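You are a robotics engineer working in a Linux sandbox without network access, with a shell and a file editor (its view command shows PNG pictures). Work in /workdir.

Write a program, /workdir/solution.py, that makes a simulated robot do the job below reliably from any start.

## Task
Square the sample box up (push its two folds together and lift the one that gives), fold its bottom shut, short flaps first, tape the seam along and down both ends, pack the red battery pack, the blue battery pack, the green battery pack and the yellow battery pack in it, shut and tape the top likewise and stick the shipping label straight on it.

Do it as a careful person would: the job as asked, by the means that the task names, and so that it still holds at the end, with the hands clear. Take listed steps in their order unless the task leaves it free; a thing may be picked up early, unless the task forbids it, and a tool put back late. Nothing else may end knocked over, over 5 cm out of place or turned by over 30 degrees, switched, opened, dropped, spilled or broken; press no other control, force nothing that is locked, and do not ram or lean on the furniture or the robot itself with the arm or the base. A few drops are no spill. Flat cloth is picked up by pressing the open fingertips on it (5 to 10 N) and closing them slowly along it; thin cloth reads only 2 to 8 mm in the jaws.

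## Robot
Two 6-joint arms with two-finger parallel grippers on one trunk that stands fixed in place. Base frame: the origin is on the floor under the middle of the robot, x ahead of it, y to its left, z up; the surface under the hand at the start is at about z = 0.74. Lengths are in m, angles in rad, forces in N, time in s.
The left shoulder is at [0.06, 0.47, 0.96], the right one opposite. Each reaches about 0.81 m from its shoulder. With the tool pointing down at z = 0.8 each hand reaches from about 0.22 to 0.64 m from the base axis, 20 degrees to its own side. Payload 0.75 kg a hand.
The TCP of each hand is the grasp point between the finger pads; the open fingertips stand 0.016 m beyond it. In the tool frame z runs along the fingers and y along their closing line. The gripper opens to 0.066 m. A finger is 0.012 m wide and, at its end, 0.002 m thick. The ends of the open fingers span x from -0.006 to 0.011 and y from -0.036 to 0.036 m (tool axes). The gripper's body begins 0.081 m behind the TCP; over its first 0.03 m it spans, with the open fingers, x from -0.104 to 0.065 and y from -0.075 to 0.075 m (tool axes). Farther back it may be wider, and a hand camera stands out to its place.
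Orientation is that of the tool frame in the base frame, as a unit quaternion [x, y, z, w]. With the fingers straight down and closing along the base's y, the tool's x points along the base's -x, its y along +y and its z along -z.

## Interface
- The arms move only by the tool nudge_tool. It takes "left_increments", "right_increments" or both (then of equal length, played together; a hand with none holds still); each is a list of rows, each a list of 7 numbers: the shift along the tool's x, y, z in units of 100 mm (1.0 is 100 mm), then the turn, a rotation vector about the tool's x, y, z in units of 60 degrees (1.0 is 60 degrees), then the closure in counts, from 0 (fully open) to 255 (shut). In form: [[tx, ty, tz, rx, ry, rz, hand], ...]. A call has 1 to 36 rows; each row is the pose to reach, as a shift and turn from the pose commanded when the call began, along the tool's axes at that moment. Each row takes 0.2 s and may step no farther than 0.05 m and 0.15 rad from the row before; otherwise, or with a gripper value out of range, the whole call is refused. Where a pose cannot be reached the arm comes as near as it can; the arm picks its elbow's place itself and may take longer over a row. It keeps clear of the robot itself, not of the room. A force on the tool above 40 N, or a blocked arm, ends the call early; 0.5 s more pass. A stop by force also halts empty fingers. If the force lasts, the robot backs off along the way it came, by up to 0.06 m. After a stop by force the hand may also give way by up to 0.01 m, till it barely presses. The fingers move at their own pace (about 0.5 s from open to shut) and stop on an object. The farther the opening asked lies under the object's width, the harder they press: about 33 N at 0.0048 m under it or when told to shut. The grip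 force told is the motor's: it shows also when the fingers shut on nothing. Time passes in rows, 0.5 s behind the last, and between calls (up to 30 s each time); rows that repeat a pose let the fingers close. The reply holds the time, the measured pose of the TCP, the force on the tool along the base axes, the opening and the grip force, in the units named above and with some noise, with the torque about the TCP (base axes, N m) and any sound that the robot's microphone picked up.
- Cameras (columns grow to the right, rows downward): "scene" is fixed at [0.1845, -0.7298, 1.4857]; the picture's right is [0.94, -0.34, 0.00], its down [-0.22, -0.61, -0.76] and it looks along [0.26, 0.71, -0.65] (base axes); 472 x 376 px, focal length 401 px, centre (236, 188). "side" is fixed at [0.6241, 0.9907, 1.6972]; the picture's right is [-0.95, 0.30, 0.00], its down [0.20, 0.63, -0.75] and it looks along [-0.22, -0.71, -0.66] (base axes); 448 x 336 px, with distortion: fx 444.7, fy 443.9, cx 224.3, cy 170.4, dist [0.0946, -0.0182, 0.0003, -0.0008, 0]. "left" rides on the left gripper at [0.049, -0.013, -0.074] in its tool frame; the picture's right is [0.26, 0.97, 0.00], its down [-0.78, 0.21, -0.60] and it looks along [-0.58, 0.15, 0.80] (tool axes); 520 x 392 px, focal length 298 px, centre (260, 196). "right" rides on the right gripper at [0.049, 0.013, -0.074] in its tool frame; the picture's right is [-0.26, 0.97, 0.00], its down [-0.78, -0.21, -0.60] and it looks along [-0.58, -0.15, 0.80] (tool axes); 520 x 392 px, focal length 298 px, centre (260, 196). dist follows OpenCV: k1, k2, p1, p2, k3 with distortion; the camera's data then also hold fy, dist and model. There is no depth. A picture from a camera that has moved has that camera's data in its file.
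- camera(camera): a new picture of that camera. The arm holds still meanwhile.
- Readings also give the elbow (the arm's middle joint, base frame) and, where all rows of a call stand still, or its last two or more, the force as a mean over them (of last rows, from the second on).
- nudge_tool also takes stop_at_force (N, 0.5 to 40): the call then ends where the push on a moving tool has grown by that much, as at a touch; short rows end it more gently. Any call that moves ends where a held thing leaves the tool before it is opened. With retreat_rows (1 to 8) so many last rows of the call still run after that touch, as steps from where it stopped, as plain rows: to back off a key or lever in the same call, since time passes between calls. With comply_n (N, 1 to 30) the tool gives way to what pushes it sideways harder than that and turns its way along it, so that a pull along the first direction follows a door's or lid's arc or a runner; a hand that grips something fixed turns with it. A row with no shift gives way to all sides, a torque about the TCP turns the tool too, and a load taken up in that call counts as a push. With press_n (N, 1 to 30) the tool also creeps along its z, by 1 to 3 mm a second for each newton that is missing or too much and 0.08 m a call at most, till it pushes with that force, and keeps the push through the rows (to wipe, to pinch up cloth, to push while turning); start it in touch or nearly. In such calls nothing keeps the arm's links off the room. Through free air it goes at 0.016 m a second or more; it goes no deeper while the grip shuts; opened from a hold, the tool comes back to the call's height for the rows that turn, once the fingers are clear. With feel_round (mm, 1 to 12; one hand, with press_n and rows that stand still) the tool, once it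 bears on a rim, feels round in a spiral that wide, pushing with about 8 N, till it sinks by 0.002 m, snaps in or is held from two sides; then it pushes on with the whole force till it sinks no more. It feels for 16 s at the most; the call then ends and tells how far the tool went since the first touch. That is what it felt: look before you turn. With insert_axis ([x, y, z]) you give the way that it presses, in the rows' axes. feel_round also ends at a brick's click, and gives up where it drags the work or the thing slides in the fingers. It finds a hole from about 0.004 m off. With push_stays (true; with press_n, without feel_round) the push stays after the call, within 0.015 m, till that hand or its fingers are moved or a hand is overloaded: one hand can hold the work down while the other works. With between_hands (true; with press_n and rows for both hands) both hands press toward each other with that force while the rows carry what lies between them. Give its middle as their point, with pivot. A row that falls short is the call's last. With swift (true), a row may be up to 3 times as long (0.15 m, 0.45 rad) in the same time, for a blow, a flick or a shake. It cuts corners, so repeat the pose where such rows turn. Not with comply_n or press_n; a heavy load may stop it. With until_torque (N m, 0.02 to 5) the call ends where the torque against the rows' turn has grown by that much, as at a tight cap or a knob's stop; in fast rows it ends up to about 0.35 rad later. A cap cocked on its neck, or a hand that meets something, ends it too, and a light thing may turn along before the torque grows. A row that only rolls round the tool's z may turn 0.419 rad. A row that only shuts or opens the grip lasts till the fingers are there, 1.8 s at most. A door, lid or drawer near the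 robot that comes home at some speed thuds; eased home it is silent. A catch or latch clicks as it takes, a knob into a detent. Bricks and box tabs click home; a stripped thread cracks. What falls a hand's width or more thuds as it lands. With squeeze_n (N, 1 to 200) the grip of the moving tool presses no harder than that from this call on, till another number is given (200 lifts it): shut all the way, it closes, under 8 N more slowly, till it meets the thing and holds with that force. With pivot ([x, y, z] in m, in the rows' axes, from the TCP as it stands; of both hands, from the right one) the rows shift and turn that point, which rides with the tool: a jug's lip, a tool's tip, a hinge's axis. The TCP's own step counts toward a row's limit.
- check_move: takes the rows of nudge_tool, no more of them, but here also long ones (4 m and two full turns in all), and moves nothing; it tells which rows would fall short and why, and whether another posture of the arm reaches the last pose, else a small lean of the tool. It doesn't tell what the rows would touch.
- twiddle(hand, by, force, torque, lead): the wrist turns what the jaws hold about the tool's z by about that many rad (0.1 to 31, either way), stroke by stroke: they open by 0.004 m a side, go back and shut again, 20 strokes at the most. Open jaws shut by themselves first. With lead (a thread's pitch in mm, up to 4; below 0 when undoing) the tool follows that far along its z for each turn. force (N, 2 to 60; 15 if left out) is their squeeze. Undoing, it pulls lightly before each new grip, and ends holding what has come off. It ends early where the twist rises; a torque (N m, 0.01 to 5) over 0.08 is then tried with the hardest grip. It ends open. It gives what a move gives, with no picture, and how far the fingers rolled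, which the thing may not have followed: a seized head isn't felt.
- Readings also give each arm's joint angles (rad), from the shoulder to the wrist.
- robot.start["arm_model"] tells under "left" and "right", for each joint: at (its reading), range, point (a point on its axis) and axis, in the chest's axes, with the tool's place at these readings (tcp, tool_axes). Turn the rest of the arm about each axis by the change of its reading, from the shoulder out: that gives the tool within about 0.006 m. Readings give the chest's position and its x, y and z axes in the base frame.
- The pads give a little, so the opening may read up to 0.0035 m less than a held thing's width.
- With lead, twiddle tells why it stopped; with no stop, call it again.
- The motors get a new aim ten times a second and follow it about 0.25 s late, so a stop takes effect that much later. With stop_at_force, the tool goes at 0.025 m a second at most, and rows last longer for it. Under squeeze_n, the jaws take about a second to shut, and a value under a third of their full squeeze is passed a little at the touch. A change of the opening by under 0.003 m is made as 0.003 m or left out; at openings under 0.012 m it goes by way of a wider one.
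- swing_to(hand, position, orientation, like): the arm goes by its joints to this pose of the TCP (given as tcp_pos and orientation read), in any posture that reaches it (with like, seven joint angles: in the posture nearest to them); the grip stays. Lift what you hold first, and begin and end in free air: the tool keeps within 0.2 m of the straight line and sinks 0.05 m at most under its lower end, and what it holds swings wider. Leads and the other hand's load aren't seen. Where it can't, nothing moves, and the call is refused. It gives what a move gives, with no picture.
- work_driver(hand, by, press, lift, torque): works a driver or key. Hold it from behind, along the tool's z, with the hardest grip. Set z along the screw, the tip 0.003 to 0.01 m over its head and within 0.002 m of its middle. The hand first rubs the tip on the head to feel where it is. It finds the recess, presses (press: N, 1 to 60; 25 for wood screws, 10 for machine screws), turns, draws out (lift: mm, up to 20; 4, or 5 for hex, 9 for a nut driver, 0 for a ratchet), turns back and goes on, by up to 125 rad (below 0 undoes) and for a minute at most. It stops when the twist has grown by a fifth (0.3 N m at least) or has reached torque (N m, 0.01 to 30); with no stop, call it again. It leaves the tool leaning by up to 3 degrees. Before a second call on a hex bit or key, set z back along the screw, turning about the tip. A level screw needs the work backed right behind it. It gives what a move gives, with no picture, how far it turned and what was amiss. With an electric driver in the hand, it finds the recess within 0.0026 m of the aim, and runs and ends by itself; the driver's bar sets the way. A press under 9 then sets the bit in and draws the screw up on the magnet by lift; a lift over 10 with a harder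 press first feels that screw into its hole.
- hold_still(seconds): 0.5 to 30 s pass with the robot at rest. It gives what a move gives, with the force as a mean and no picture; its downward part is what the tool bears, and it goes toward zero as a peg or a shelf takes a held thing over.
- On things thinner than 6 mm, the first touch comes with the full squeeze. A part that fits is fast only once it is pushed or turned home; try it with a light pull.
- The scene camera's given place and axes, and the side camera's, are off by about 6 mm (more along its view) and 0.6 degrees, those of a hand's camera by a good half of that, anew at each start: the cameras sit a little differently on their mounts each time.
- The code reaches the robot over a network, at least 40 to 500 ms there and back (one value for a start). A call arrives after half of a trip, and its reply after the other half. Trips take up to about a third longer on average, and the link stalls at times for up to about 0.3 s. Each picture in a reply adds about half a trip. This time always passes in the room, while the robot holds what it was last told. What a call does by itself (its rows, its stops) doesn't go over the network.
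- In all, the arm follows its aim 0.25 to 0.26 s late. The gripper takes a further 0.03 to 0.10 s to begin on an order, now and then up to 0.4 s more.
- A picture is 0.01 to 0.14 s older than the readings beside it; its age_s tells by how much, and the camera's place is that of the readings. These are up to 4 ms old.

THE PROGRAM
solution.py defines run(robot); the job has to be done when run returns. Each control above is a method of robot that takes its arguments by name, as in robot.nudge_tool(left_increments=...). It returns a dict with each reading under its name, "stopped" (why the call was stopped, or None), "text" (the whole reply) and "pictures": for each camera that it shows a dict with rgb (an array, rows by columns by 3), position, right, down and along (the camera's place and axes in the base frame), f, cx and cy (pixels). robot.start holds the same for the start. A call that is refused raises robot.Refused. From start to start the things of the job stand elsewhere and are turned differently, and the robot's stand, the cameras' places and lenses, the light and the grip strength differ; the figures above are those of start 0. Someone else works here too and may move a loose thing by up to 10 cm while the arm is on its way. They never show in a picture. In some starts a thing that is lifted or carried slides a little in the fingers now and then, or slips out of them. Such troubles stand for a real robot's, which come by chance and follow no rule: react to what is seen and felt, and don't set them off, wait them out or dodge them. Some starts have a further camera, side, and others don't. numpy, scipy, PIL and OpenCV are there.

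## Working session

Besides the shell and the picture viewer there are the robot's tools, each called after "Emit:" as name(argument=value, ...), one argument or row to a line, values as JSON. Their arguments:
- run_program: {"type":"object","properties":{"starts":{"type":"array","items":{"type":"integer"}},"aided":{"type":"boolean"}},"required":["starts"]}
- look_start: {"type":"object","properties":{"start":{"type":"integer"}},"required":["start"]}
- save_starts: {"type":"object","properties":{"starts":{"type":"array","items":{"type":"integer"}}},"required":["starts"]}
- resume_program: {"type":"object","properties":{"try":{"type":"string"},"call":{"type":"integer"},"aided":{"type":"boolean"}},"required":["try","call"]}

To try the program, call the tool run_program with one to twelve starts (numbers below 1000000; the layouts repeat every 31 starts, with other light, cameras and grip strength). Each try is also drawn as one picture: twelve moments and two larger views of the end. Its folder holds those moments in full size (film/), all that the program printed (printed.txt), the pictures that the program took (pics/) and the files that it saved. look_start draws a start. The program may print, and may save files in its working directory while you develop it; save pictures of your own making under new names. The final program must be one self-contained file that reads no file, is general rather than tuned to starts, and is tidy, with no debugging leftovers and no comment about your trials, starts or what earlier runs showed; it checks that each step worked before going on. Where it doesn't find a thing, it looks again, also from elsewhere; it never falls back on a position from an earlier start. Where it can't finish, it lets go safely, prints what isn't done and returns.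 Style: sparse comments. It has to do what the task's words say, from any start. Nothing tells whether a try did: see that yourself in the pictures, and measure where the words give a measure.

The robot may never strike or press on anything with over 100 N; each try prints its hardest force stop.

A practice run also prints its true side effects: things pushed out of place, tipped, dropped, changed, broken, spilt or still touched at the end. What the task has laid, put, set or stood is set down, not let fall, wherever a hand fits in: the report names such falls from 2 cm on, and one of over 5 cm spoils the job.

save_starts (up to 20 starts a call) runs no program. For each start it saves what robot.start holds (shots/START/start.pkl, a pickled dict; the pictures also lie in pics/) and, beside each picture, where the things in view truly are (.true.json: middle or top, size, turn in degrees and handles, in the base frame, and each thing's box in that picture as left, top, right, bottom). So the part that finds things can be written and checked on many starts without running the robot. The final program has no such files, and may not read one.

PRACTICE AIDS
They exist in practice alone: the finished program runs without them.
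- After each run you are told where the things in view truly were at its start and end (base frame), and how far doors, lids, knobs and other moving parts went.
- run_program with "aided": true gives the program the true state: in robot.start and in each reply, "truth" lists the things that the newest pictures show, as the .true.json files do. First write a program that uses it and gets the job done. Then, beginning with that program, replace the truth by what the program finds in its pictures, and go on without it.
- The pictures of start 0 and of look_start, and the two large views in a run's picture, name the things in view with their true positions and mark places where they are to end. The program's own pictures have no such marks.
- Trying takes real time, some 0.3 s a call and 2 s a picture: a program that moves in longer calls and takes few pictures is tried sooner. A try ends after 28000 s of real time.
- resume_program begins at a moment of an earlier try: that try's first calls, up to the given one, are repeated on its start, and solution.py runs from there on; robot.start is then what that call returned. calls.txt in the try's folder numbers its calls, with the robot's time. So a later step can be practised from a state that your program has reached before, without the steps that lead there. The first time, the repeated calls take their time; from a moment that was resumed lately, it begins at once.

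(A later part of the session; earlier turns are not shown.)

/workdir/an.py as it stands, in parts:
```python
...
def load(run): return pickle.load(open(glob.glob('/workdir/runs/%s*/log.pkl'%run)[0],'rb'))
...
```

View /workdir/v/a.png

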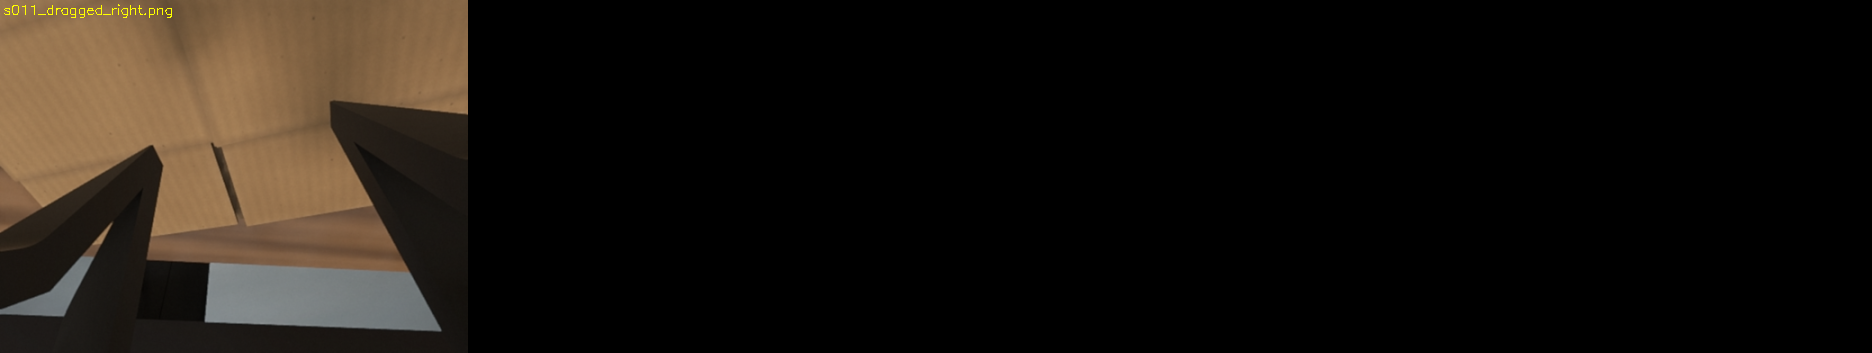

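```bash
cd /workdir && ls && ls runs && cat src/kin.py src/rig.py
```

```text
an.py
ba.py
ba2.py
ba3.py
ba4.py
cal_0.pkl
cal_8.pkl
fr.py
last.sh
pics
runs
shots
solution.py
src
start0
t0.py
tab.py
tools.py
v
003_start0
004_start0
004_start8
005_start8
006_start8
007_start8
008_start0
import numpy as np
import cv2
from scipy.optimize import least_squares
from scipy.spatial.transform import Rotation as Rot

HANDS = ('left', 'right')
TABLE = 0.74
X, Y, Z = np.eye(3)
rad = np.radians


def unit(v):
    v = np.asarray(v, float)
    return v / np.linalg.norm(v)


def turn(axis, angle):
    return cv2.Rodrigues(np.asarray(axis, float) * angle)[0]


def rotvec(R):
    return Rot.from_matrix(R).as_rotvec()


def pose(p, R=None):
    T = np.eye(4)
    T[:3, 3] = p
    if R is not None:
        T[:3, :3] = R
    return T


def inv(T):
    return pose(-T[:3, :3].T @ T[:3, 3], T[:3, :3].T)


def apply(T, p):
    return np.asarray(p, float) @ T[:3, :3].T + T[:3, 3]


def frame(z, y):
    z = unit(z)
    y = unit(np.asarray(y, float) - z * np.dot(y, z))
    return np.column_stack([np.cross(y, z), y, z])


def blend(A, B, t):
    w = rotvec(A[:3, :3].T @ B[:3, :3])
    return pose(A[:3, 3] * (1 - t) + B[:3, 3] * t, A[:3, :3] @ turn(w, t))


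def gap(A, B):
    return np.linalg.norm(A[:3, 3] - B[:3, 3]), np.linalg.norm(rotvec(A[:3, :3].T @ B[:3, :3]))


def wrap(a, period=2 * np.pi):
    return (a + period / 2) % period - period / 2


class Chain:
    """Kinematics of one arm: waist, shoulder, elbow and a spherical wrist."""
    UPPER, CRANK, FORE, HAND = 0.30594, 0.1974, 0.30, 0.1998
    LOW = np.array([-3.054, -1.815, 0.035, -3.054, -1.832, -3.054])
    HIGH = np.array([3.054, 1.2217, 3.106, 3.054, 2.199, 3.054])

    def __init__(self, hand):
        self.sign = -1.0 if hand == 'left' else 1.0
        self.base = np.array([0.06, -0.47 * self.sign, 0.96])

    def links(self, q):
        s = self.sign
        R1 = turn(Z, s * q[0])
        elbow = self.base + R1 @ turn(Y, q[1] + self.CRANK) @ Z * self.UPPER
        R3 = R1 @ turn(Y, q[1] + q[2])
        wrist = elbow + R3[:, 2] * self.FORE
        R4 = R3 @ turn(Z, s * q[3])
        R6 = R4 @ turn(Y, q[4]) @ turn(Z, s * q[5])
        T = pose(wrist + R6[:, 2] * self.HAND, R6)
        points = np.array([self.base, self.base, elbow, wrist, wrist, wrist])
        axes = np.array([s * Z, R1[:, 1], R1[:, 1], s * R3[:, 2], R4[:, 1], s * R6[:, 2]])
        return T, points, axes

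    def fk(self, q):
        return self.links(q)[0]

    def jacobian(self, q):
        T, points, axes = self.links(q)
        return np.vstack([np.cross(axes, T[:3, 3] - points).T, axes.T])

    def solutions(self, T):
        s = self.sign
        w = T[:3, 3] - T[:3, 2] * self.HAND - self.base
        d = np.linalg.norm(w)
        if d > self.UPPER + self.FORE - 1e-4 or d < 0.05:
            return []
        a = np.arccos((d * d + self.UPPER ** 2 - self.FORE ** 2) / (2 * d * self.UPPER))
        b = np.arccos((d * d + self.FORE ** 2 - self.UPPER ** 2) / (2 * d * self.FORE))
        yaw, lean = np.arctan2(w[1], w[0]), np.arctan2(np.hypot(w[0], w[1]), w[2])
        q1 = lean - a - self.CRANK
        M = (turn(Z, yaw) @ turn(Y, lean + b)).T @ T[:3, :3]
        bend = np.arccos(np.clip(M[2, 2], -1, 1))
        return [np.array([s * yaw, q1, lean + b - q1, s * np.arctan2(k * M[1, 2], k * M[0, 2]), k * bend,
                          s * np.arctan2(k * M[2, 1], -k * M[2, 0])]) for k in (1, -1)]

    def ik(self, T, near):
        found = [np.r_[q[:3], near[3:] + wrap(q[3:] - near[3:])] for q in self.solutions(T)]
        return min(found, key=lambda q: np.abs(q - near).sum()) if found else None

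    def margin(self, q):
        if q is None:
            return -1.0
        return min((q - self.LOW).min(), (self.HIGH - q).min(), q[2] - self.CRANK - 0.12)


class Arm(Chain):
    """An arm with its calibration: joint offsets, base error and the camera's place on the hand."""

    def __init__(self, hand):
        super().__init__(hand)
        self.offsets, self.mount, self.eye = np.zeros(6), np.eye(4), np.eye(4)

    def tool(self, q):
        return self.mount @ self.fk(q + self.offsets)

    def reach(self, T, near):
        q = self.ik(inv(self.mount) @ T, near + self.offsets)
        return None if q is None else q - self.offsets


class Trouble(Exception):
    pass


class Rig:
    """Both arms, commanded in calibrated base coordinates."""
    DRAG = np.array([0.003, 0.007, 0.007, 0.003, 0.002, 0.003])

    def __init__(self, robot):
        self.robot = robot
        self.arm = {h: Arm(h) for h in HANDS}
        self.q, self.now, self.width = {}, {}, {}
        self.take(robot.start)
        self.sent = {h: self.q[h].copy() for h in HANDS}
        self.goal = {h: self.q[h].copy() for h in HANDS}
        self.trim = {h: np.zeros(6) for h in HANDS}
        self.lean = {h: np.zeros(6) for h in HANDS}
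        self.grip = {h: 0 for h in HANDS}

    def take(self, reply):
        self.last = reply
        for h, arm in self.arm.items():
            rough = np.delete(reply[h + '_joint angles'], 2)
            q = arm.ik(pose(reply[h + '_tcp_pos'], Rot.from_quat(reply[h + '_orientation']).as_matrix()), rough)
            self.q[h] = q if q is not None and np.abs(q - rough).max() < 0.01 else rough
            self.now[h] = arm.tool(self.q[h])
            self.width[h] = reply[h + '_width']

    def aim(self, h):
        return self.arm[h].tool(self.goal[h])

    def force(self, h):
        return np.array(self.last[h + '_wrist_force'])

    def swing(self, h, q):
        T = self.arm[h].fk(q)
        self.take(self.robot.swing_to(hand=h, position=T[:3, 3].tolist(), like=np.insert(q, 2, 0).tolist(),
                                      orientation=Rot.from_matrix(T[:3, :3]).as_quat().tolist()))
        self.sent[h], self.goal[h] = np.array(q, float), np.array(q, float)
        self.trim[h], self.lean[h] = np.zeros(6), np.zeros(6)

    def play(self, tracks, grips=None, **options):
        """Runs joint tracks of equal length, leading each joint by its friction."""
        count = len(next(iter(tracks.values())))
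        for first in range(0, count, 36):
            rows = {}
            for h, track in tracks.items():
                arm = self.arm[h]
                back = inv(arm.fk(self.sent[h]))
                rows[h + '_increments'] = []
                for k in range(first, min(count, first + 36)):
                    self.lean[h] = np.clip(self.lean[h] + (track[k] - self.goal[h]) / 0.006, -1, 1)
                    self.goal[h] = track[k]
                    self.sent[h] = track[k] + self.trim[h] + self.lean[h] * self.DRAG
                    if grips and h in grips:
                        self.grip[h] = grips[h][k] if np.ndim(grips[h]) else grips[h]
                    D = back @ arm.fk(self.sent[h])
                    rows[h + '_increments'].append(np.r_[D[:3, 3] * 10, rotvec(D[:3, :3]) * 3 / np.pi, self.grip[h]].tolist())
            self.take(self.robot.nudge_tool(**rows, **options))
            if self.last['stopped']:
                for h in tracks:
                    self.sent[h], self.goal[h] = self.q[h].copy(), self.q[h].copy()
                    self.trim[h], self.lean[h] = np.zeros(6), np.zeros(6)
                print('stopped:', self.last['stopped'])
                return False
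        return True

    def track(self, h, poses):
        q, out = self.goal[h], []
        for T in poses:
            q = self.arm[h].reach(T, q)
            if self.arm[h].margin(q) < 0:
                raise Trouble('the %s hand cannot reach %s %s' % (h, T[:3, 3].round(3), q))
            out.append(q)
        return out

    def follow(self, paths, step=0.02, swing=0.1, rest=0, grips=None, **options):
        """Moves through lists of poses; the lists of both hands are passed in step."""
        paths = {h: [self.aim(h)] + list(P if isinstance(P, list) else [P]) for h, P in paths.items()}
        dense = {h: [] for h in paths}
        for k in range(1, len(next(iter(paths.values())))):
            gaps = np.array([gap(P[k - 1], P[k]) for P in paths.values()])
            n = max(1, int(np.ceil((gaps / [step, swing]).max() - 1e-6)))
            for h, P in paths.items():
                dense[h] += [blend(P[k - 1], P[k], i / n) for i in range(1, n + 1)]
        return self.play({h: self.track(h, P + P[-1:] * rest) for h, P in dense.items()}, grips, **options)

    def sweep(self, goals, grips=None):
        """Moves along straight lines in joint space."""
        goals = {h: q if np.ndim(q) == 1 else self.track(h, [q])[0] for h, q in goals.items()}
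        for n in range(1, 200):
            tracks = {h: [self.goal[h] + (q - self.goal[h]) * k / n for k in range(n + 1)] for h, q in goals.items()}
            poses = {h: [self.arm[h].fk(q) for q in Q] for h, Q in tracks.items()}
            if all((np.array(gap(a, b)) < [0.035, 0.12]).all() for P in poses.values() for a, b in zip(P, P[1:])):
                return self.play({h: Q[1:] for h, Q in tracks.items()}, grips)

    def settle(self, *hands, tries=3, near=0.0012):
        """Trims the command until the readings agree with the goal."""
        for _ in range(tries):
            off = [h for h in hands if (np.array(gap(self.now[h], self.aim(h))) > [near, near * 8]).any()]
            if not off:
                break
            for h in off:
                self.trim[h] = np.clip(self.trim[h] + 0.8 * (self.goal[h] - self.q[h]), -0.08, 0.08)
            self.play({h: [self.goal[h]] for h in off})

    def jaws(self, h, count, **options):
        return self.play({h: [self.goal[h]] * 2}, {h: count}, **options)
```

```bash
cd /workdir && cat src/dev.py src/e5.py && cat tools.py an.py last.sh
```

```text
import pickle, time, traceback
np.set_printoptions(suppress=True, linewidth=200, precision=4)
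LOG = []
class Spy:
    def __init__(self, robot):
        self.r = robot; self.start = robot.start; self.Refused = robot.Refused; self.n = 0; self.truth = robot.start.get('truth'); self.rig=None
    def __getattr__(self, name):
        def call(**k):
            r = getattr(self.r, name)(**k); self.n += 1
            if r.get('truth'): self.truth = r['truth']
            g=self.rig
            LOG.append(dict(n=self.n, call=name, args=k, reply={a:b for a,b in r.items() if a!='text'}, **({} if g is None else dict(q={h:g.q[h].copy() for h in HANDS}, goal={h:g.goal[h].copy() for h in HANDS}, sent={h:g.sent[h].copy() for h in HANDS}))))
            if name!='camera':
                extra=[l for l in r['text'].split('\n') if not l.startswith(('time','left','right','chest'))]
                if extra: print('   [%d]'%self.n, ' | '.join(extra)[:300])
            return r
        return call
def thing(spy, name):
    return next((t for t in spy.truth if t['name'] == name), None)
def angles(spy):
    return ' '.join('%s=%.0f' % (''.join(w[0] for w in t['name'].split()[2:]), t['now']) for t in sorted(spy.truth,key=lambda t:t['name']) if 'now' in t)
def brief(spy, name):
    t=thing(spy,name)
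    return None if t is None else (t.get('centre',t.get('top')),t.get('yaw'),t.get('tilt'))
def state(g, tag, hands=HANDS):
    print('[%d] %s' % (g.robot.n, tag), *['%s p=%s e=%s/%.1f F=%s w=%.4f' % (h[0].upper(), g.now[h][:3,3].round(3), ((g.now[h][:3,3]-g.aim(h)[:3,3])*1000).round(1), np.degrees(gap(g.now[h],g.aim(h))[1]), g.force(h), g.width[h]) for h in hands])
def snap(g, *cams, tag=''):
    for c in cams:
        r=g.robot.camera(camera=c)
        cv2.imwrite('s%03d_%s_%s.png'%(g.robot.n,tag,c), r['pictures'][c]['rgb'][...,::-1])
    print('[%d] %s'%(g.robot.n,tag), angles(g.robot), 'box',brief(g.robot,'sample box'),'gun',brief(g.robot,'red tape gun'))
def setup(robot, cal):
    spy=Spy(robot); g=Rig(spy); spy.rig=g
    for h,(o,B,E) in pickle.load(open('/workdir/cal_%s.pkl'%cal,'rb')).items():
        g.arm[h].offsets,g.arm[h].mount,g.arm[h].eye=o,B,E
    g.take(robot.start)
    return g
def mark(g,name):
    pickle.dump((g.sent,g.goal,g.trim,g.lean,g.grip),open('mark_%s.pkl'%name,'wb')); print('MARK',name,g.robot.n)
def restore(g,path,n):
    g.sent,g.goal,g.trim,g.lean,g.grip=pickle.load(open('/workdir/runs/'+path,'rb')); g.robot.n=n
def run(robot):
    try: main(robot)
    except Exception: traceback.print_exc()
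    finally: pickle.dump(LOG, open('log.pkl', 'wb'))
def tip(p, z, y, at=(0,0,0.016)):
    R=frame(z,y); return pose(np.array(p)-R@np.array(at),R)
def home(g):
    for h,p in (('left',[0.3,0.35,1.05]),('right',[0.3,-0.40,1.05])):
        g.swing(h,g.arm[h].reach(pose(p,frame(-Z,Y)),g.q[h]))
def tilt(d,deg): return unit(d)*np.sin(rad(deg))-Z*np.cos(rad(deg))
def viewpose(g,h,eye,at,down):
    return pose(eye,frame(np.array(at,float)-eye,down))@inv(g.arm[h].eye)
def touch(g,h,d=0.02,limit=3.0):
    T=g.aim(h); f0=g.force(h)[2]
    for k in range(1,int(d/0.002)+1):
        g.follow({h:pose(T[:3,3]-Z*0.002*k,T[:3,:3])})
        if g.force(h)[2]-f0>limit: break
    state(g,'touched',[h])
def boxpose(g):
    t=thing(g.robot,'sample box inside'); a=rad(t['yaw']); s=np.array([np.cos(a),np.sin(a),0]); u=np.cross(Z,s)
    c=np.array(t['top'])+0.04*u; c[2]=TABLE
    return c,s,u
def main(robot):
    g=setup(robot,0); home(g)
    c,s,u=boxpose(g)
    p=c+s*0.075
    g.sweep({'right':tip(p+Z*0.06,-Z,s)}); g.follow({'right':tip(p+Z*0.02,-Z,s)}); g.settle('right')
    g.follow({'right':tip(p+Z*0.007,-Z,s)},step=0.005); state(g,'press',['right'])
    g.follow({'right':tip(p+Z*0.007-s*0.06,-Z,s)},step=0.01); state(g,'drag',['right'])
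    g.follow({'right':tip(p+Z*0.08-s*0.06,-Z,s)}); snap(g,'right',tag='dragged')
    for name,aL,aR,hL,hR,who in (('vertR',22,22,0.001,0.002,'right'),('vertL',22,22,0.001,0.002,'left'),('pokeR',35,35,0.003,0.008,'right'),('pokeL',35,35,0.003,0.008,'left')):
        c,s,u=boxpose(g); print('==',name,c)
        def L(d,z): return tip(c+s*(d-0.11)+Z*z,tilt(s,aL),s,(0.004,0.002,0.016))
        def R(d,z): return tip(c+s*(0.26-d)+Z*z,tilt(-s,aR),s,(0.004,-0.002,0.016))
        g.sweep({'left':L(-0.015,0.08),'right':R(-0.015,0.08)},{'left':255,'right':255})
        g.follow({'left':L(-0.015,0.012),'right':R(-0.015,0.012)}); g.settle(*HANDS)
        g.follow({'left':L(-0.012,hL),'right':R(-0.012,hR)},step=0.004); g.settle(*HANDS); state(g,'down')
        g.follow({'left':L(0.02,hL),'right':R(0.02,hR)},step=0.004); state(g,'push'); print(angles(g.robot))
        snap(g,'left','right',tag=name)
        for z in (0.015,0.03,0.05):
            g.follow({'left':L(0.02,hL+z*(who=='left')),'right':R(0.02,hR+z*(who=='right'))},step=0.004); state(g,'lift'); print(angles(g.robot),brief(g.robot,'sample box'))
        snap(g,'scene',tag=name)
        if thing(g.robot,'sample box left wall')['now']>4: break
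        g.follow({'left':L(0.01,hL),'right':R(0.01,hR)},step=0.005)
        g.follow({'left':[L(-0.015,hL),L(-0.015,0.08)],'right':[R(-0.015,hR),R(-0.015,0.08)]},step=0.01)
import sys, cv2, numpy as np
def montage(paths, out, cols=3, scale=1.0, labels=None):
    ims=[cv2.imread(p) if isinstance(p,str) else p for p in paths]
    ims=[cv2.resize(i,None,fx=scale,fy=scale,interpolation=cv2.INTER_CUBIC if scale>1 else cv2.INTER_AREA) for i in ims]
    h=max(i.shape[0] for i in ims); w=max(i.shape[1] for i in ims)
    rows=(len(ims)+cols-1)//cols
    M=np.zeros((rows*h,cols*w,3),np.uint8)
    for k,i in enumerate(ims):
        i=i.copy()
        l=labels[k] if labels else (paths[k].split('/')[-1] if isinstance(paths[k],str) else str(k))
        cv2.putText(i,l,(3,14),cv2.FONT_HERSHEY_SIMPLEX,0.45,(0,255,255),1)
        M[k//cols*h:k//cols*h+i.shape[0],k%cols*w:k%cols*w+i.shape[1]]=i
    cv2.imwrite(out,M)
if __name__=='__main__':
    montage(sys.argv[4:],sys.argv[1],int(sys.argv[2]),float(sys.argv[3]))
exec(open('/workdir/src/kin.py').read()); exec(open('/workdir/src/rig.py').read())
import pickle,sys,glob
from tools import montage
np.set_printoptions(suppress=True,linewidth=200,precision=4)
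def load(run): return pickle.load(open(glob.glob('/workdir/runs/%s*/log.pkl'%run)[0],'rb'))
def arms(cal):
    A={h:Arm(h) for h in HANDS}
    for h,(o,B,E) in pickle.load(open('/workdir/cal_%s.pkl'%cal,'rb')).items(): A[h].offsets,A[h].mount,A[h].eye=o,B,E
    return A
def views(L,A):
    V=[]
    for e in L:
        if e['call']=='camera':
            c=e['args']['camera']; p=e['reply']['pictures'][c]
            C=A[c].tool(e['q'][c])@A[c].eye if c in HANDS else pose(p['position'],np.column_stack([p['right'],p['down'],p['along']]))
            V.append(dict(n=e['n'],cam=c,C=C,img=p['rgb'],f=p['f'],c=np.array([p['cx'],p['cy']]),truth=e['reply'].get('truth'),q=e['q']))
    return V
def proj(v,p):
    q=apply(inv(v['C']),p); return q[...,:2]/q[...,2:]*v['f']+v['c']
def ortho(v,G,xr,yr,z,res=0.0005,grid=0.01):
    xs=np.arange(*xr,res); ys=np.arange(yr[1],yr[0],-res); XX,YY=np.meshgrid(xs,ys)
    uv=(proj(v,apply(G,np.stack([XX,YY,XX*0+z],-1)))-0.5).astype(np.float32)
    im=cv2.remap(v['img'][...,::-1],uv[...,0],uv[...,1],cv2.INTER_CUBIC).copy()
    for x in np.arange(np.ceil(xr[0]/grid),xr[1]/grid):
        for y in np.arange(np.ceil(yr[0]/grid),yr[1]/grid):
            cv2.circle(im,(int(round((x*grid-xr[0])/res)),int(round((yr[1]-y*grid)/res))),2 if x%5==0 and y%5==0 else 0,(0,255,0) if x or y else (255,255,0),-1)
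    return im
#!/bin/bash
ls -d /workdir/runs/* | tail -1
```

```bash
cd /workdir && python3 tools.py v/a.png 2 1.6 start0/pics/000_scene.png start0/pics/000_side.png start0/pics/000_left.png start0/pics/000_right.png && python3 -c "
import json
d=json.load(open('shots/0/pics/000_scene.true.json')) if False else None
import glob
print(glob.glob('shots/0/*'),glob.glob('shots/0/pics/*'))
for f in glob.glob('shots/0/pics/*scene*true.json'):
    for t in json.load(open(f))['things']: print(t)
"
```

```text
['shots/0/start.pkl', 'shots/0/pics'] ['shots/0/pics/000_scene.png', 'shots/0/pics/000_left.json', 'shots/0/pics/000_left.png', 'shots/0/pics/000_side.true.json', 'shots/0/pics/000_scene.json', 'shots/0/pics/000_scene.true.json', 'shots/0/pics/000_right.true.json', 'shots/0/pics/000_right.png', 'shots/0/pics/000_left.true.json', 'shots/0/pics/000_side.json', 'shots/0/pics/000_right.json', 'shots/0/pics/000_side.png']
{'name': 'sample box', 'centre': [0.406, -0.097, 0.742], 'size': [0.22, 0.091, 0.004], 'yaw': -71.0, 'tilt': 0, 'foot_top_z': [0.74, 0.743]}
{'name': 'battery pack', 'centre': [0.334, 0.134, 0.75], 'size': [0.108, 0.051, 0.02], 'yaw': 167.0, 'tilt': 0, 'foot_top_z': [0.74, 0.76], 'box': [161, 174, 201, 194]}
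{'name': 'sample box inside', 'top': [0.368, -0.11, 0.818], 'size': [0.208, 0.138], 'yaw': -71.0}
{'name': 'battery pack', 'centre': [0.301, 0.311, 0.75], 'size': [0.108, 0.051, 0.02], 'yaw': -67.0, 'tilt': 0, 'foot_top_z': [0.74, 0.76], 'box': [140, 139, 174, 165]}
{'name': 'battery pack', 'centre': [0.473, 0.112, 0.75], 'size': [0.108, 0.051, 0.02], 'yaw': 18.0, 'tilt': 0, 'foot_top_z': [0.74, 0.76], 'box': [210, 163, 250, 192]}
{'name': 'battery pack', 'centre': [0.46, 0.237, 0.75], 'size': [0.108, 0.051, 0.02], 'yaw': 10.0, 'tilt': 0, 'foot_top_z': [0.74, 0.76], 'box': [193, 143, 232, 166]}
{'name': 'shipping label', 'centre': [0.607, 0.198, 0.815], 'size': [0.076, 0.114, 0.0], 'yaw': -85.0, 'tilt': 0, 'foot_top_z': [0.814, 0.816], 'box': [240, 123, 286, 145]}
{'name': 'sample box left bottom flap', 'centre': [0.319, -0.09, 0.748], 'handles': [[0.299, -0.122, 0.749]], 'moves': 'turns', 'axis': [0.32, -0.95, 0.03], 'pivot': [0.355, -0.078, 0.748], 'now': 0.0, 'shut_open': [90.0, 0.0], 'box': [169, 219, 229, 268]}
{'name': 'sample box front bottom flap', 'centre': [0.327, -0.124, 0.742], 'handles': [[0.287, -0.1, 0.742]], 'moves': 'turns', 'axis': [-0.32, 0.95, 0.0], 'pivot': [0.363, -0.112, 0.742], 'now': 0.0, 'shut_open': [90.0, 0.0], 'box': [168, 234, 227, 292]}
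{'name': 'sample box left wall', 'centre': [0.395, -0.064, 0.748], 'moves': 'turns', 'axis': [-0.95, -0.32, 0.0], 'pivot': [0.419, -0.135, 0.749], 'now': 2.0, 'shut_open': [90.0, 0.0], 'box': [193, 204, 257, 252]}
{'name': 'sample box left top flap', 'centre': [0.47, -0.038, 0.748], 'handles': [[0.498, -0.029, 0.748]], 'moves': 'turns', 'axis': [-0.32, 0.95, -0.03], 'pivot': [0.434, -0.051, 0.748], 'now': 0.0, 'shut_open': [90.0, 0.0], 'box': [220, 193, 279, 234]}
{'name': 'clipboard', 'centre': [0.5, 0.375, 0.746], 'size': [0.16, 0.23, 0.013], 'yaw': -88.0, 'tilt': 0, 'foot_top_z': [0.74, 0.753], 'box': [172, 112, 246, 151]}
{'name': 'sample box back bottom flap', 'centre': [0.375, -0.266, 0.751], 'handles': [[0.359, -0.31, 0.751]], 'moves': 'turns', 'axis': [0.32, -0.95, 0.0], 'pivot': [0.411, -0.254, 0.751], 'now': 0.0, 'shut_open': [90.0, 0.0], 'box': [203, 254, 295, 340]}
{'name': 'sample box front top flap', 'centre': [0.485, -0.07, 0.742], 'handles': [[0.513, -0.06, 0.742]], 'moves': 'turns', 'axis': [0.32, -0.95, 0.0], 'pivot': [0.449, -0.082, 0.742], 'now': 0.0, 'shut_open': [90.0, 0.0], 'box': [246, 195, 279, 234]}
{'name': 'sample box back wall', 'centre': [0.454, -0.239, 0.751], 'moves': 'turns', 'axis': [-0.95, -0.32, 0.0], 'pivot': [0.49, -0.343, 0.749], 'now': 178.0, 'shut_open': [90.0, 0.0], 'box': [228, 234, 327, 319]}
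{'name': 'label feeder', 'centre': [0.633, 0.2, 0.777], 'size': [0.12, 0.118, 0.075], 'yaw': -85.0, 'tilt': 0, 'foot_top_z': [0.74, 0.815], 'box': [245, 119, 297, 166]}
```

View /workdir/v/a.png

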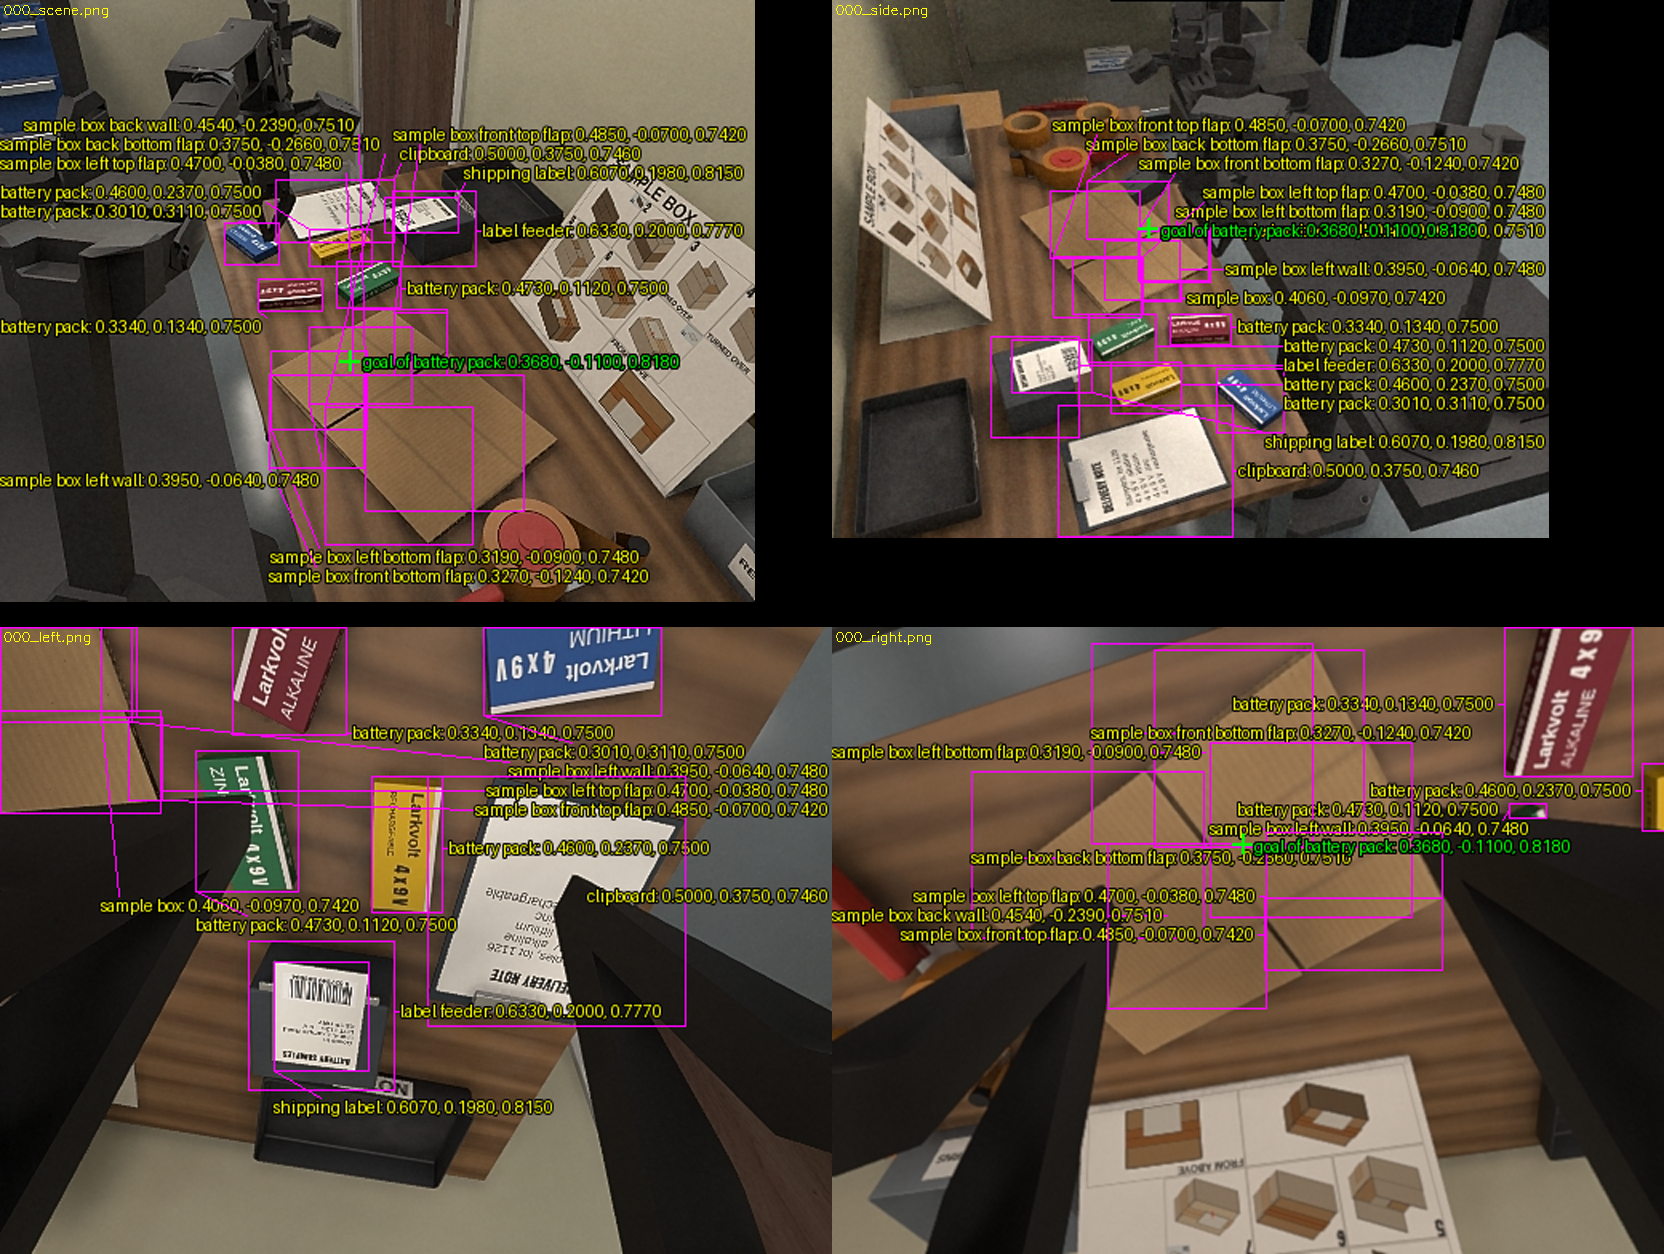

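```bash
cd /workdir && sed -i 's/tip(p+Z\*0.06,-Z,s)/tip(p+Z*0.06,-Z,-s)/; s/-Z,s)/-Z,-s)/g; s/tilt(s,aL),s,(0.004,0.002,0.016)/tilt(s,aL),-s,(0.004,-0.002,0.016)/; s/tilt(-s,aR),s,(0.004,-0.002,0.016)/tilt(-s,aR),-s,(0.004,0.002,0.016)/; s/s\*0.06/s*0.045/g' src/e5.py && cat src/e5.py | sed -n 5,16p && cat src/kin.py src/rig.py src/dev.py src/e5.py > solution.py
```

```text
def main(robot):
    g=setup(robot,0); home(g)
    c,s,u=boxpose(g)
    p=c+s*0.075
    g.sweep({'right':tip(p+Z*0.06,-Z,-s)}); g.follow({'right':tip(p+Z*0.02,-Z,-s)}); g.settle('right')
    g.follow({'right':tip(p+Z*0.007,-Z,-s)},step=0.005); state(g,'press',['right'])
    g.follow({'right':tip(p+Z*0.007-s*0.045,-Z,-s)},step=0.01); state(g,'drag',['right'])
    g.follow({'right':tip(p+Z*0.08-s*0.045,-Z,-s)}); snap(g,'right',tag='dragged')
    for name,aL,aR,hL,hR,who in (('vertR',22,22,0.001,0.002,'right'),('vertL',22,22,0.001,0.002,'left'),('pokeR',35,35,0.003,0.008,'right'),('pokeL',35,35,0.003,0.008,'left')):
        c,s,u=boxpose(g); print('==',name,c)
        def L(d,z): return tip(c+s*(d-0.11)+Z*z,tilt(s,aL),-s,(0.004,-0.002,0.016))
        def R(d,z): return tip(c+s*(0.26-d)+Z*z,tilt(-s,aR),-s,(0.004,0.002,0.016))
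```

Emit:
run_program(
  starts=[0],
  aided=true,
)

```text
start 0: the program ran to its end; ended at 140 s after 80 calls; force stops 5, the hardest at 52 N; side effects: none; picture: runs/009_start0/film.png
truly, at the start (base frame, m): sample box middle [0.406, -0.097, 0.742], turned -71.0 degrees; battery pack middle [0.334, 0.134, 0.75], turned 167.0 degrees; sample box inside top [0.368, -0.11, 0.818], turned -71.0 degrees; battery pack middle [0.301, 0.311, 0.75], turned -67.0 degrees; battery pack middle [0.473, 0.112, 0.75], turned 18.0 degrees; battery pack middle [0.46, 0.237, 0.75], turned 10.0 degrees; shipping label middle [0.607, 0.198, 0.815], turned -85.0 degrees; sample box left bottom flap middle [0.319, -0.09, 0.748], turned to 0.0 degrees (shut 90.0, open 0.0); sample box front bottom flap middle [0.327, -0.124, 0.742], turned to 0.0 degrees (shut 90.0, open 0.0); sample box left wall middle [0.395, -0.064, 0.748], turned to 2.0 degrees (shut 90.0, open 0.0); sample box left top flap middle [0.47, -0.038, 0.748], turned to 0.0 degrees (shut 90.0, open 0.0); clipboard middle [0.5, 0.375, 0.746], turned -88.0 degrees; sample box back bottom flap middle [0.375, -0.266, 0.751], turned to 0.0 degrees (shut 90.0, open 0.0); sample box front top flap middle [0.485, -0.07, 0.742], turned to 0.0 degrees (shut 90.0, open 0.0); sample box back wall middle [0.454, -0.239, 0.751], turned to 178.0 degrees (shut 90.0, open 0.0); label feeder middle [0.633, 0.2, 0.777], turned -85.0 degrees
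truly, at the end (base frame, m): sample box middle [0.397, -0.042, 0.742], turned -79.0 degrees; battery pack middle [0.326, 0.162, 0.75], turned 171.0 degrees; sample box inside top [0.358, -0.05, 0.818], turned -79.0 degrees; battery pack middle [0.301, 0.311, 0.75], turned -67.0 degrees; battery pack middle [0.47, 0.129, 0.75], turned 12.0 degrees; battery pack middle [0.46, 0.237, 0.75], turned 10.0 degrees; shipping label middle [0.607, 0.198, 0.815], turned -85.0 degrees; sample box right wall middle [0.431, -0.225, 0.744], turned to 2.0 degrees (shut 90.0, open 0.0); sample box back wall middle [0.424, -0.19, 0.751], turned to 178.0 degrees (shut 90.0, open 0.0); sample box right bottom flap middle [0.352, -0.239, 0.744], turned to 0.1 degrees (shut 90.0, open 0.0); sample box left wall middle [0.39, -0.008, 0.748], turned to 2.0 degrees (shut 90.0, open 0.0); sample box back top flap middle [0.507, -0.174, 0.751], turned to 0.0 degrees (shut 90.0, open 0.0); sample box back bottom flap middle [0.342, -0.205, 0.751], turned to 0.0 degrees (shut 90.0, open 0.0); sample box left bottom flap middle [0.312, -0.023, 0.748], turned to 0.0 degrees (shut 90.0, open 0.0); sample box left top flap middle [0.469, 0.007, 0.748], turned to -0.2 degrees (shut 90.0, open 0.0); red tape gun middle [0.45, -0.476, 0.769], turned -12.0 degrees
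truly, parts that move: sample box left bottom flap turns from 90 (shut) to 0 (open) degrees: 0 at the start, 0 to 0 on the way, 0 at the end; sample box front bottom flap turns from 90 (shut) to 0 (open) degrees: 0 at the start, 0 to 0.1 on the way, 0.1 at the end; sample box left wall turns from 90 (shut) to 0 (open) degrees: 2 at the start, 2 to 2 on the way, 2 at the end; sample box left top flap turns from 90 (shut) to 0 (open) degrees: 0 at the start, -0.2 to 0 on the way, -0.2 at the end; sample box back bottom flap turns from 90 (shut) to 0 (open) degrees: 0 at the start, 0 to 0 on the way, 0 at the end; sample box front top flap turns from 90 (shut) to 0 (open) degrees: 0 at the start, 0 to 0.1 on the way, 0.1 at the end; sample box back wall turns from 90 (shut) to 0 (open) degrees: 178 at the start, 178 to 178 on the way, 178 at the end; sample box back top flap turns from 90 (shut) to 0 (open) degrees: 0 at the start, 0 to 0 on the way, 0 at the end
rw=2 box ([0.407, -0.041, 0.742], -76.0, 0) gun None
   [62] stops so far: 4, the hardest at 52 N
   [63] stops so far: 4, the hardest at 52 N
== pokeL [ 0.3941 -0.0217  0.74  ]
   [64] stops so far: 4, the hardest at 52 N
   [65] stops so far: 4, the hardest at 52 N
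   [66] stops so far: 4, the hardest at 52 N
   [67] stops so far: 5, the hardest at 52 N | stopped in row 1 (right hand): the force on the tool passed its limit at 40 N (the readings are from after the stop); the commanded pose is now the measured one
stopped: stopped in row 1 (right hand): the force on the tool passed its limit at 40 N (the readings are from after the stop); the commanded pose is now the measured one
   [68] stops so far: 5, the hardest at 52 N
   [69] stops so far: 5, the hardest at 52 N
   [70] stops so far: 5, the hardest at 52 N
   [71] stops so far: 5, the hardest at 52 N
[71] down L p=[0.372 0.101 0.765] e=[ 1.2 -8.5 10. ]/1.4 F=[ 0.3 -3.3  9. ] w=0.0000 R p=[ 0.467 -0.298  0.776] e=[10.3 -0.1 16.5]/2.1 F=[-5.  -1.  26.6] w=0.0000
   [72] stops so far: 5, the hardest at 52 N
[72] push L p=[0.379 0.083 0.762] e=[1.5 5.4 6.9]/0.4 F=[-11.7  15.2  23.3] w=0.0000 R p=[ 0.46  -0.275  0.77 ] e=[ 9.6 -9.   9.7]/1.3 F=[-4.1 -6.4 21.9] w=0.0000
btf=0 bw=178 ftf=0 lbf=0 ltf=-0 lw=2 rbf=0 rtf=0 rw=2
[74] pokeL btf=0 bw=178 ftf=0 lbf=0 ltf=-0 lw=2 rbf=0 rtf=0 rw=2 box ([0.398, -0.026, 0.742], -78.0, 0) gun None
   [75] stops so far: 5, the hardest at 52 N
[75] lift L p=[0.379 0.082 0.77 ] e=[ 2.2  4.1 -0.4]/0.5 F=[0.7 0.2 3.7] w=0.0000 R p=[ 0.46  -0.275  0.765] e=[ 9.7 -9.2  5.4]/1.4 F=[ 1.  -5.3 14.6] w=0.0000
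btf=0 bw=178 ftf=0 lbf=0 ltf=-0 lw=2 rbf=0 rtf=0 rw=2 ([0.399, -0.026, 0.746], -79.0, 2)
   [76] stops so far: 5, the hardest at 52 N
[76] lift L p=[0.375 0.085 0.776] e=[-2.   7.  -9.3]/1.1 F=[ 1.1 -2.  -2. ] w=0.0000 R p=[ 0.46  -0.275  0.765] e=[ 9.7 -9.   5.4]/1.5 F=[ 0.8 -6.  15. ] w=0.0000
bbf=0 btf=0 bw=178 lbf=0 ltf=-0 lw=2 rbf=0 rtf=0 rw=2 ([0.398, -0.026, 0.746], -79.0, 2)
   [77] stops so far: 5, the hardest at 52 N
[77] lift L p=[0.374 0.085 0.795] e=[-2.8  6.7 -9.9]/1.2 F=[ 0.7 -1.4 -2. ] w=0.0000 R p=[ 0.46  -0.275  0.765] e=[ 9.7 -9.   5.4]/1.5 F=[ 1.4 -5.3 16.1] w=0.0000
bbf=0 btf=0 bw=178 lbf=0 ltf=-0 lw=2 rbf=0 rtf=0 rw=2 ([0.398, -0.026, 0.746], -79.0, 2)
[78] pokeL bbf=0 btf=0 bw=178 lbf=0 ltf=-0 lw=2 rbf=0 rtf=0 rw=2 box ([0.398, -0.026, 0.746], -79.0, 2) gun None
   [79] stops so far: 5, the hardest at 52 N
   [80] stops so far: 5, the hardest at 52 N
```

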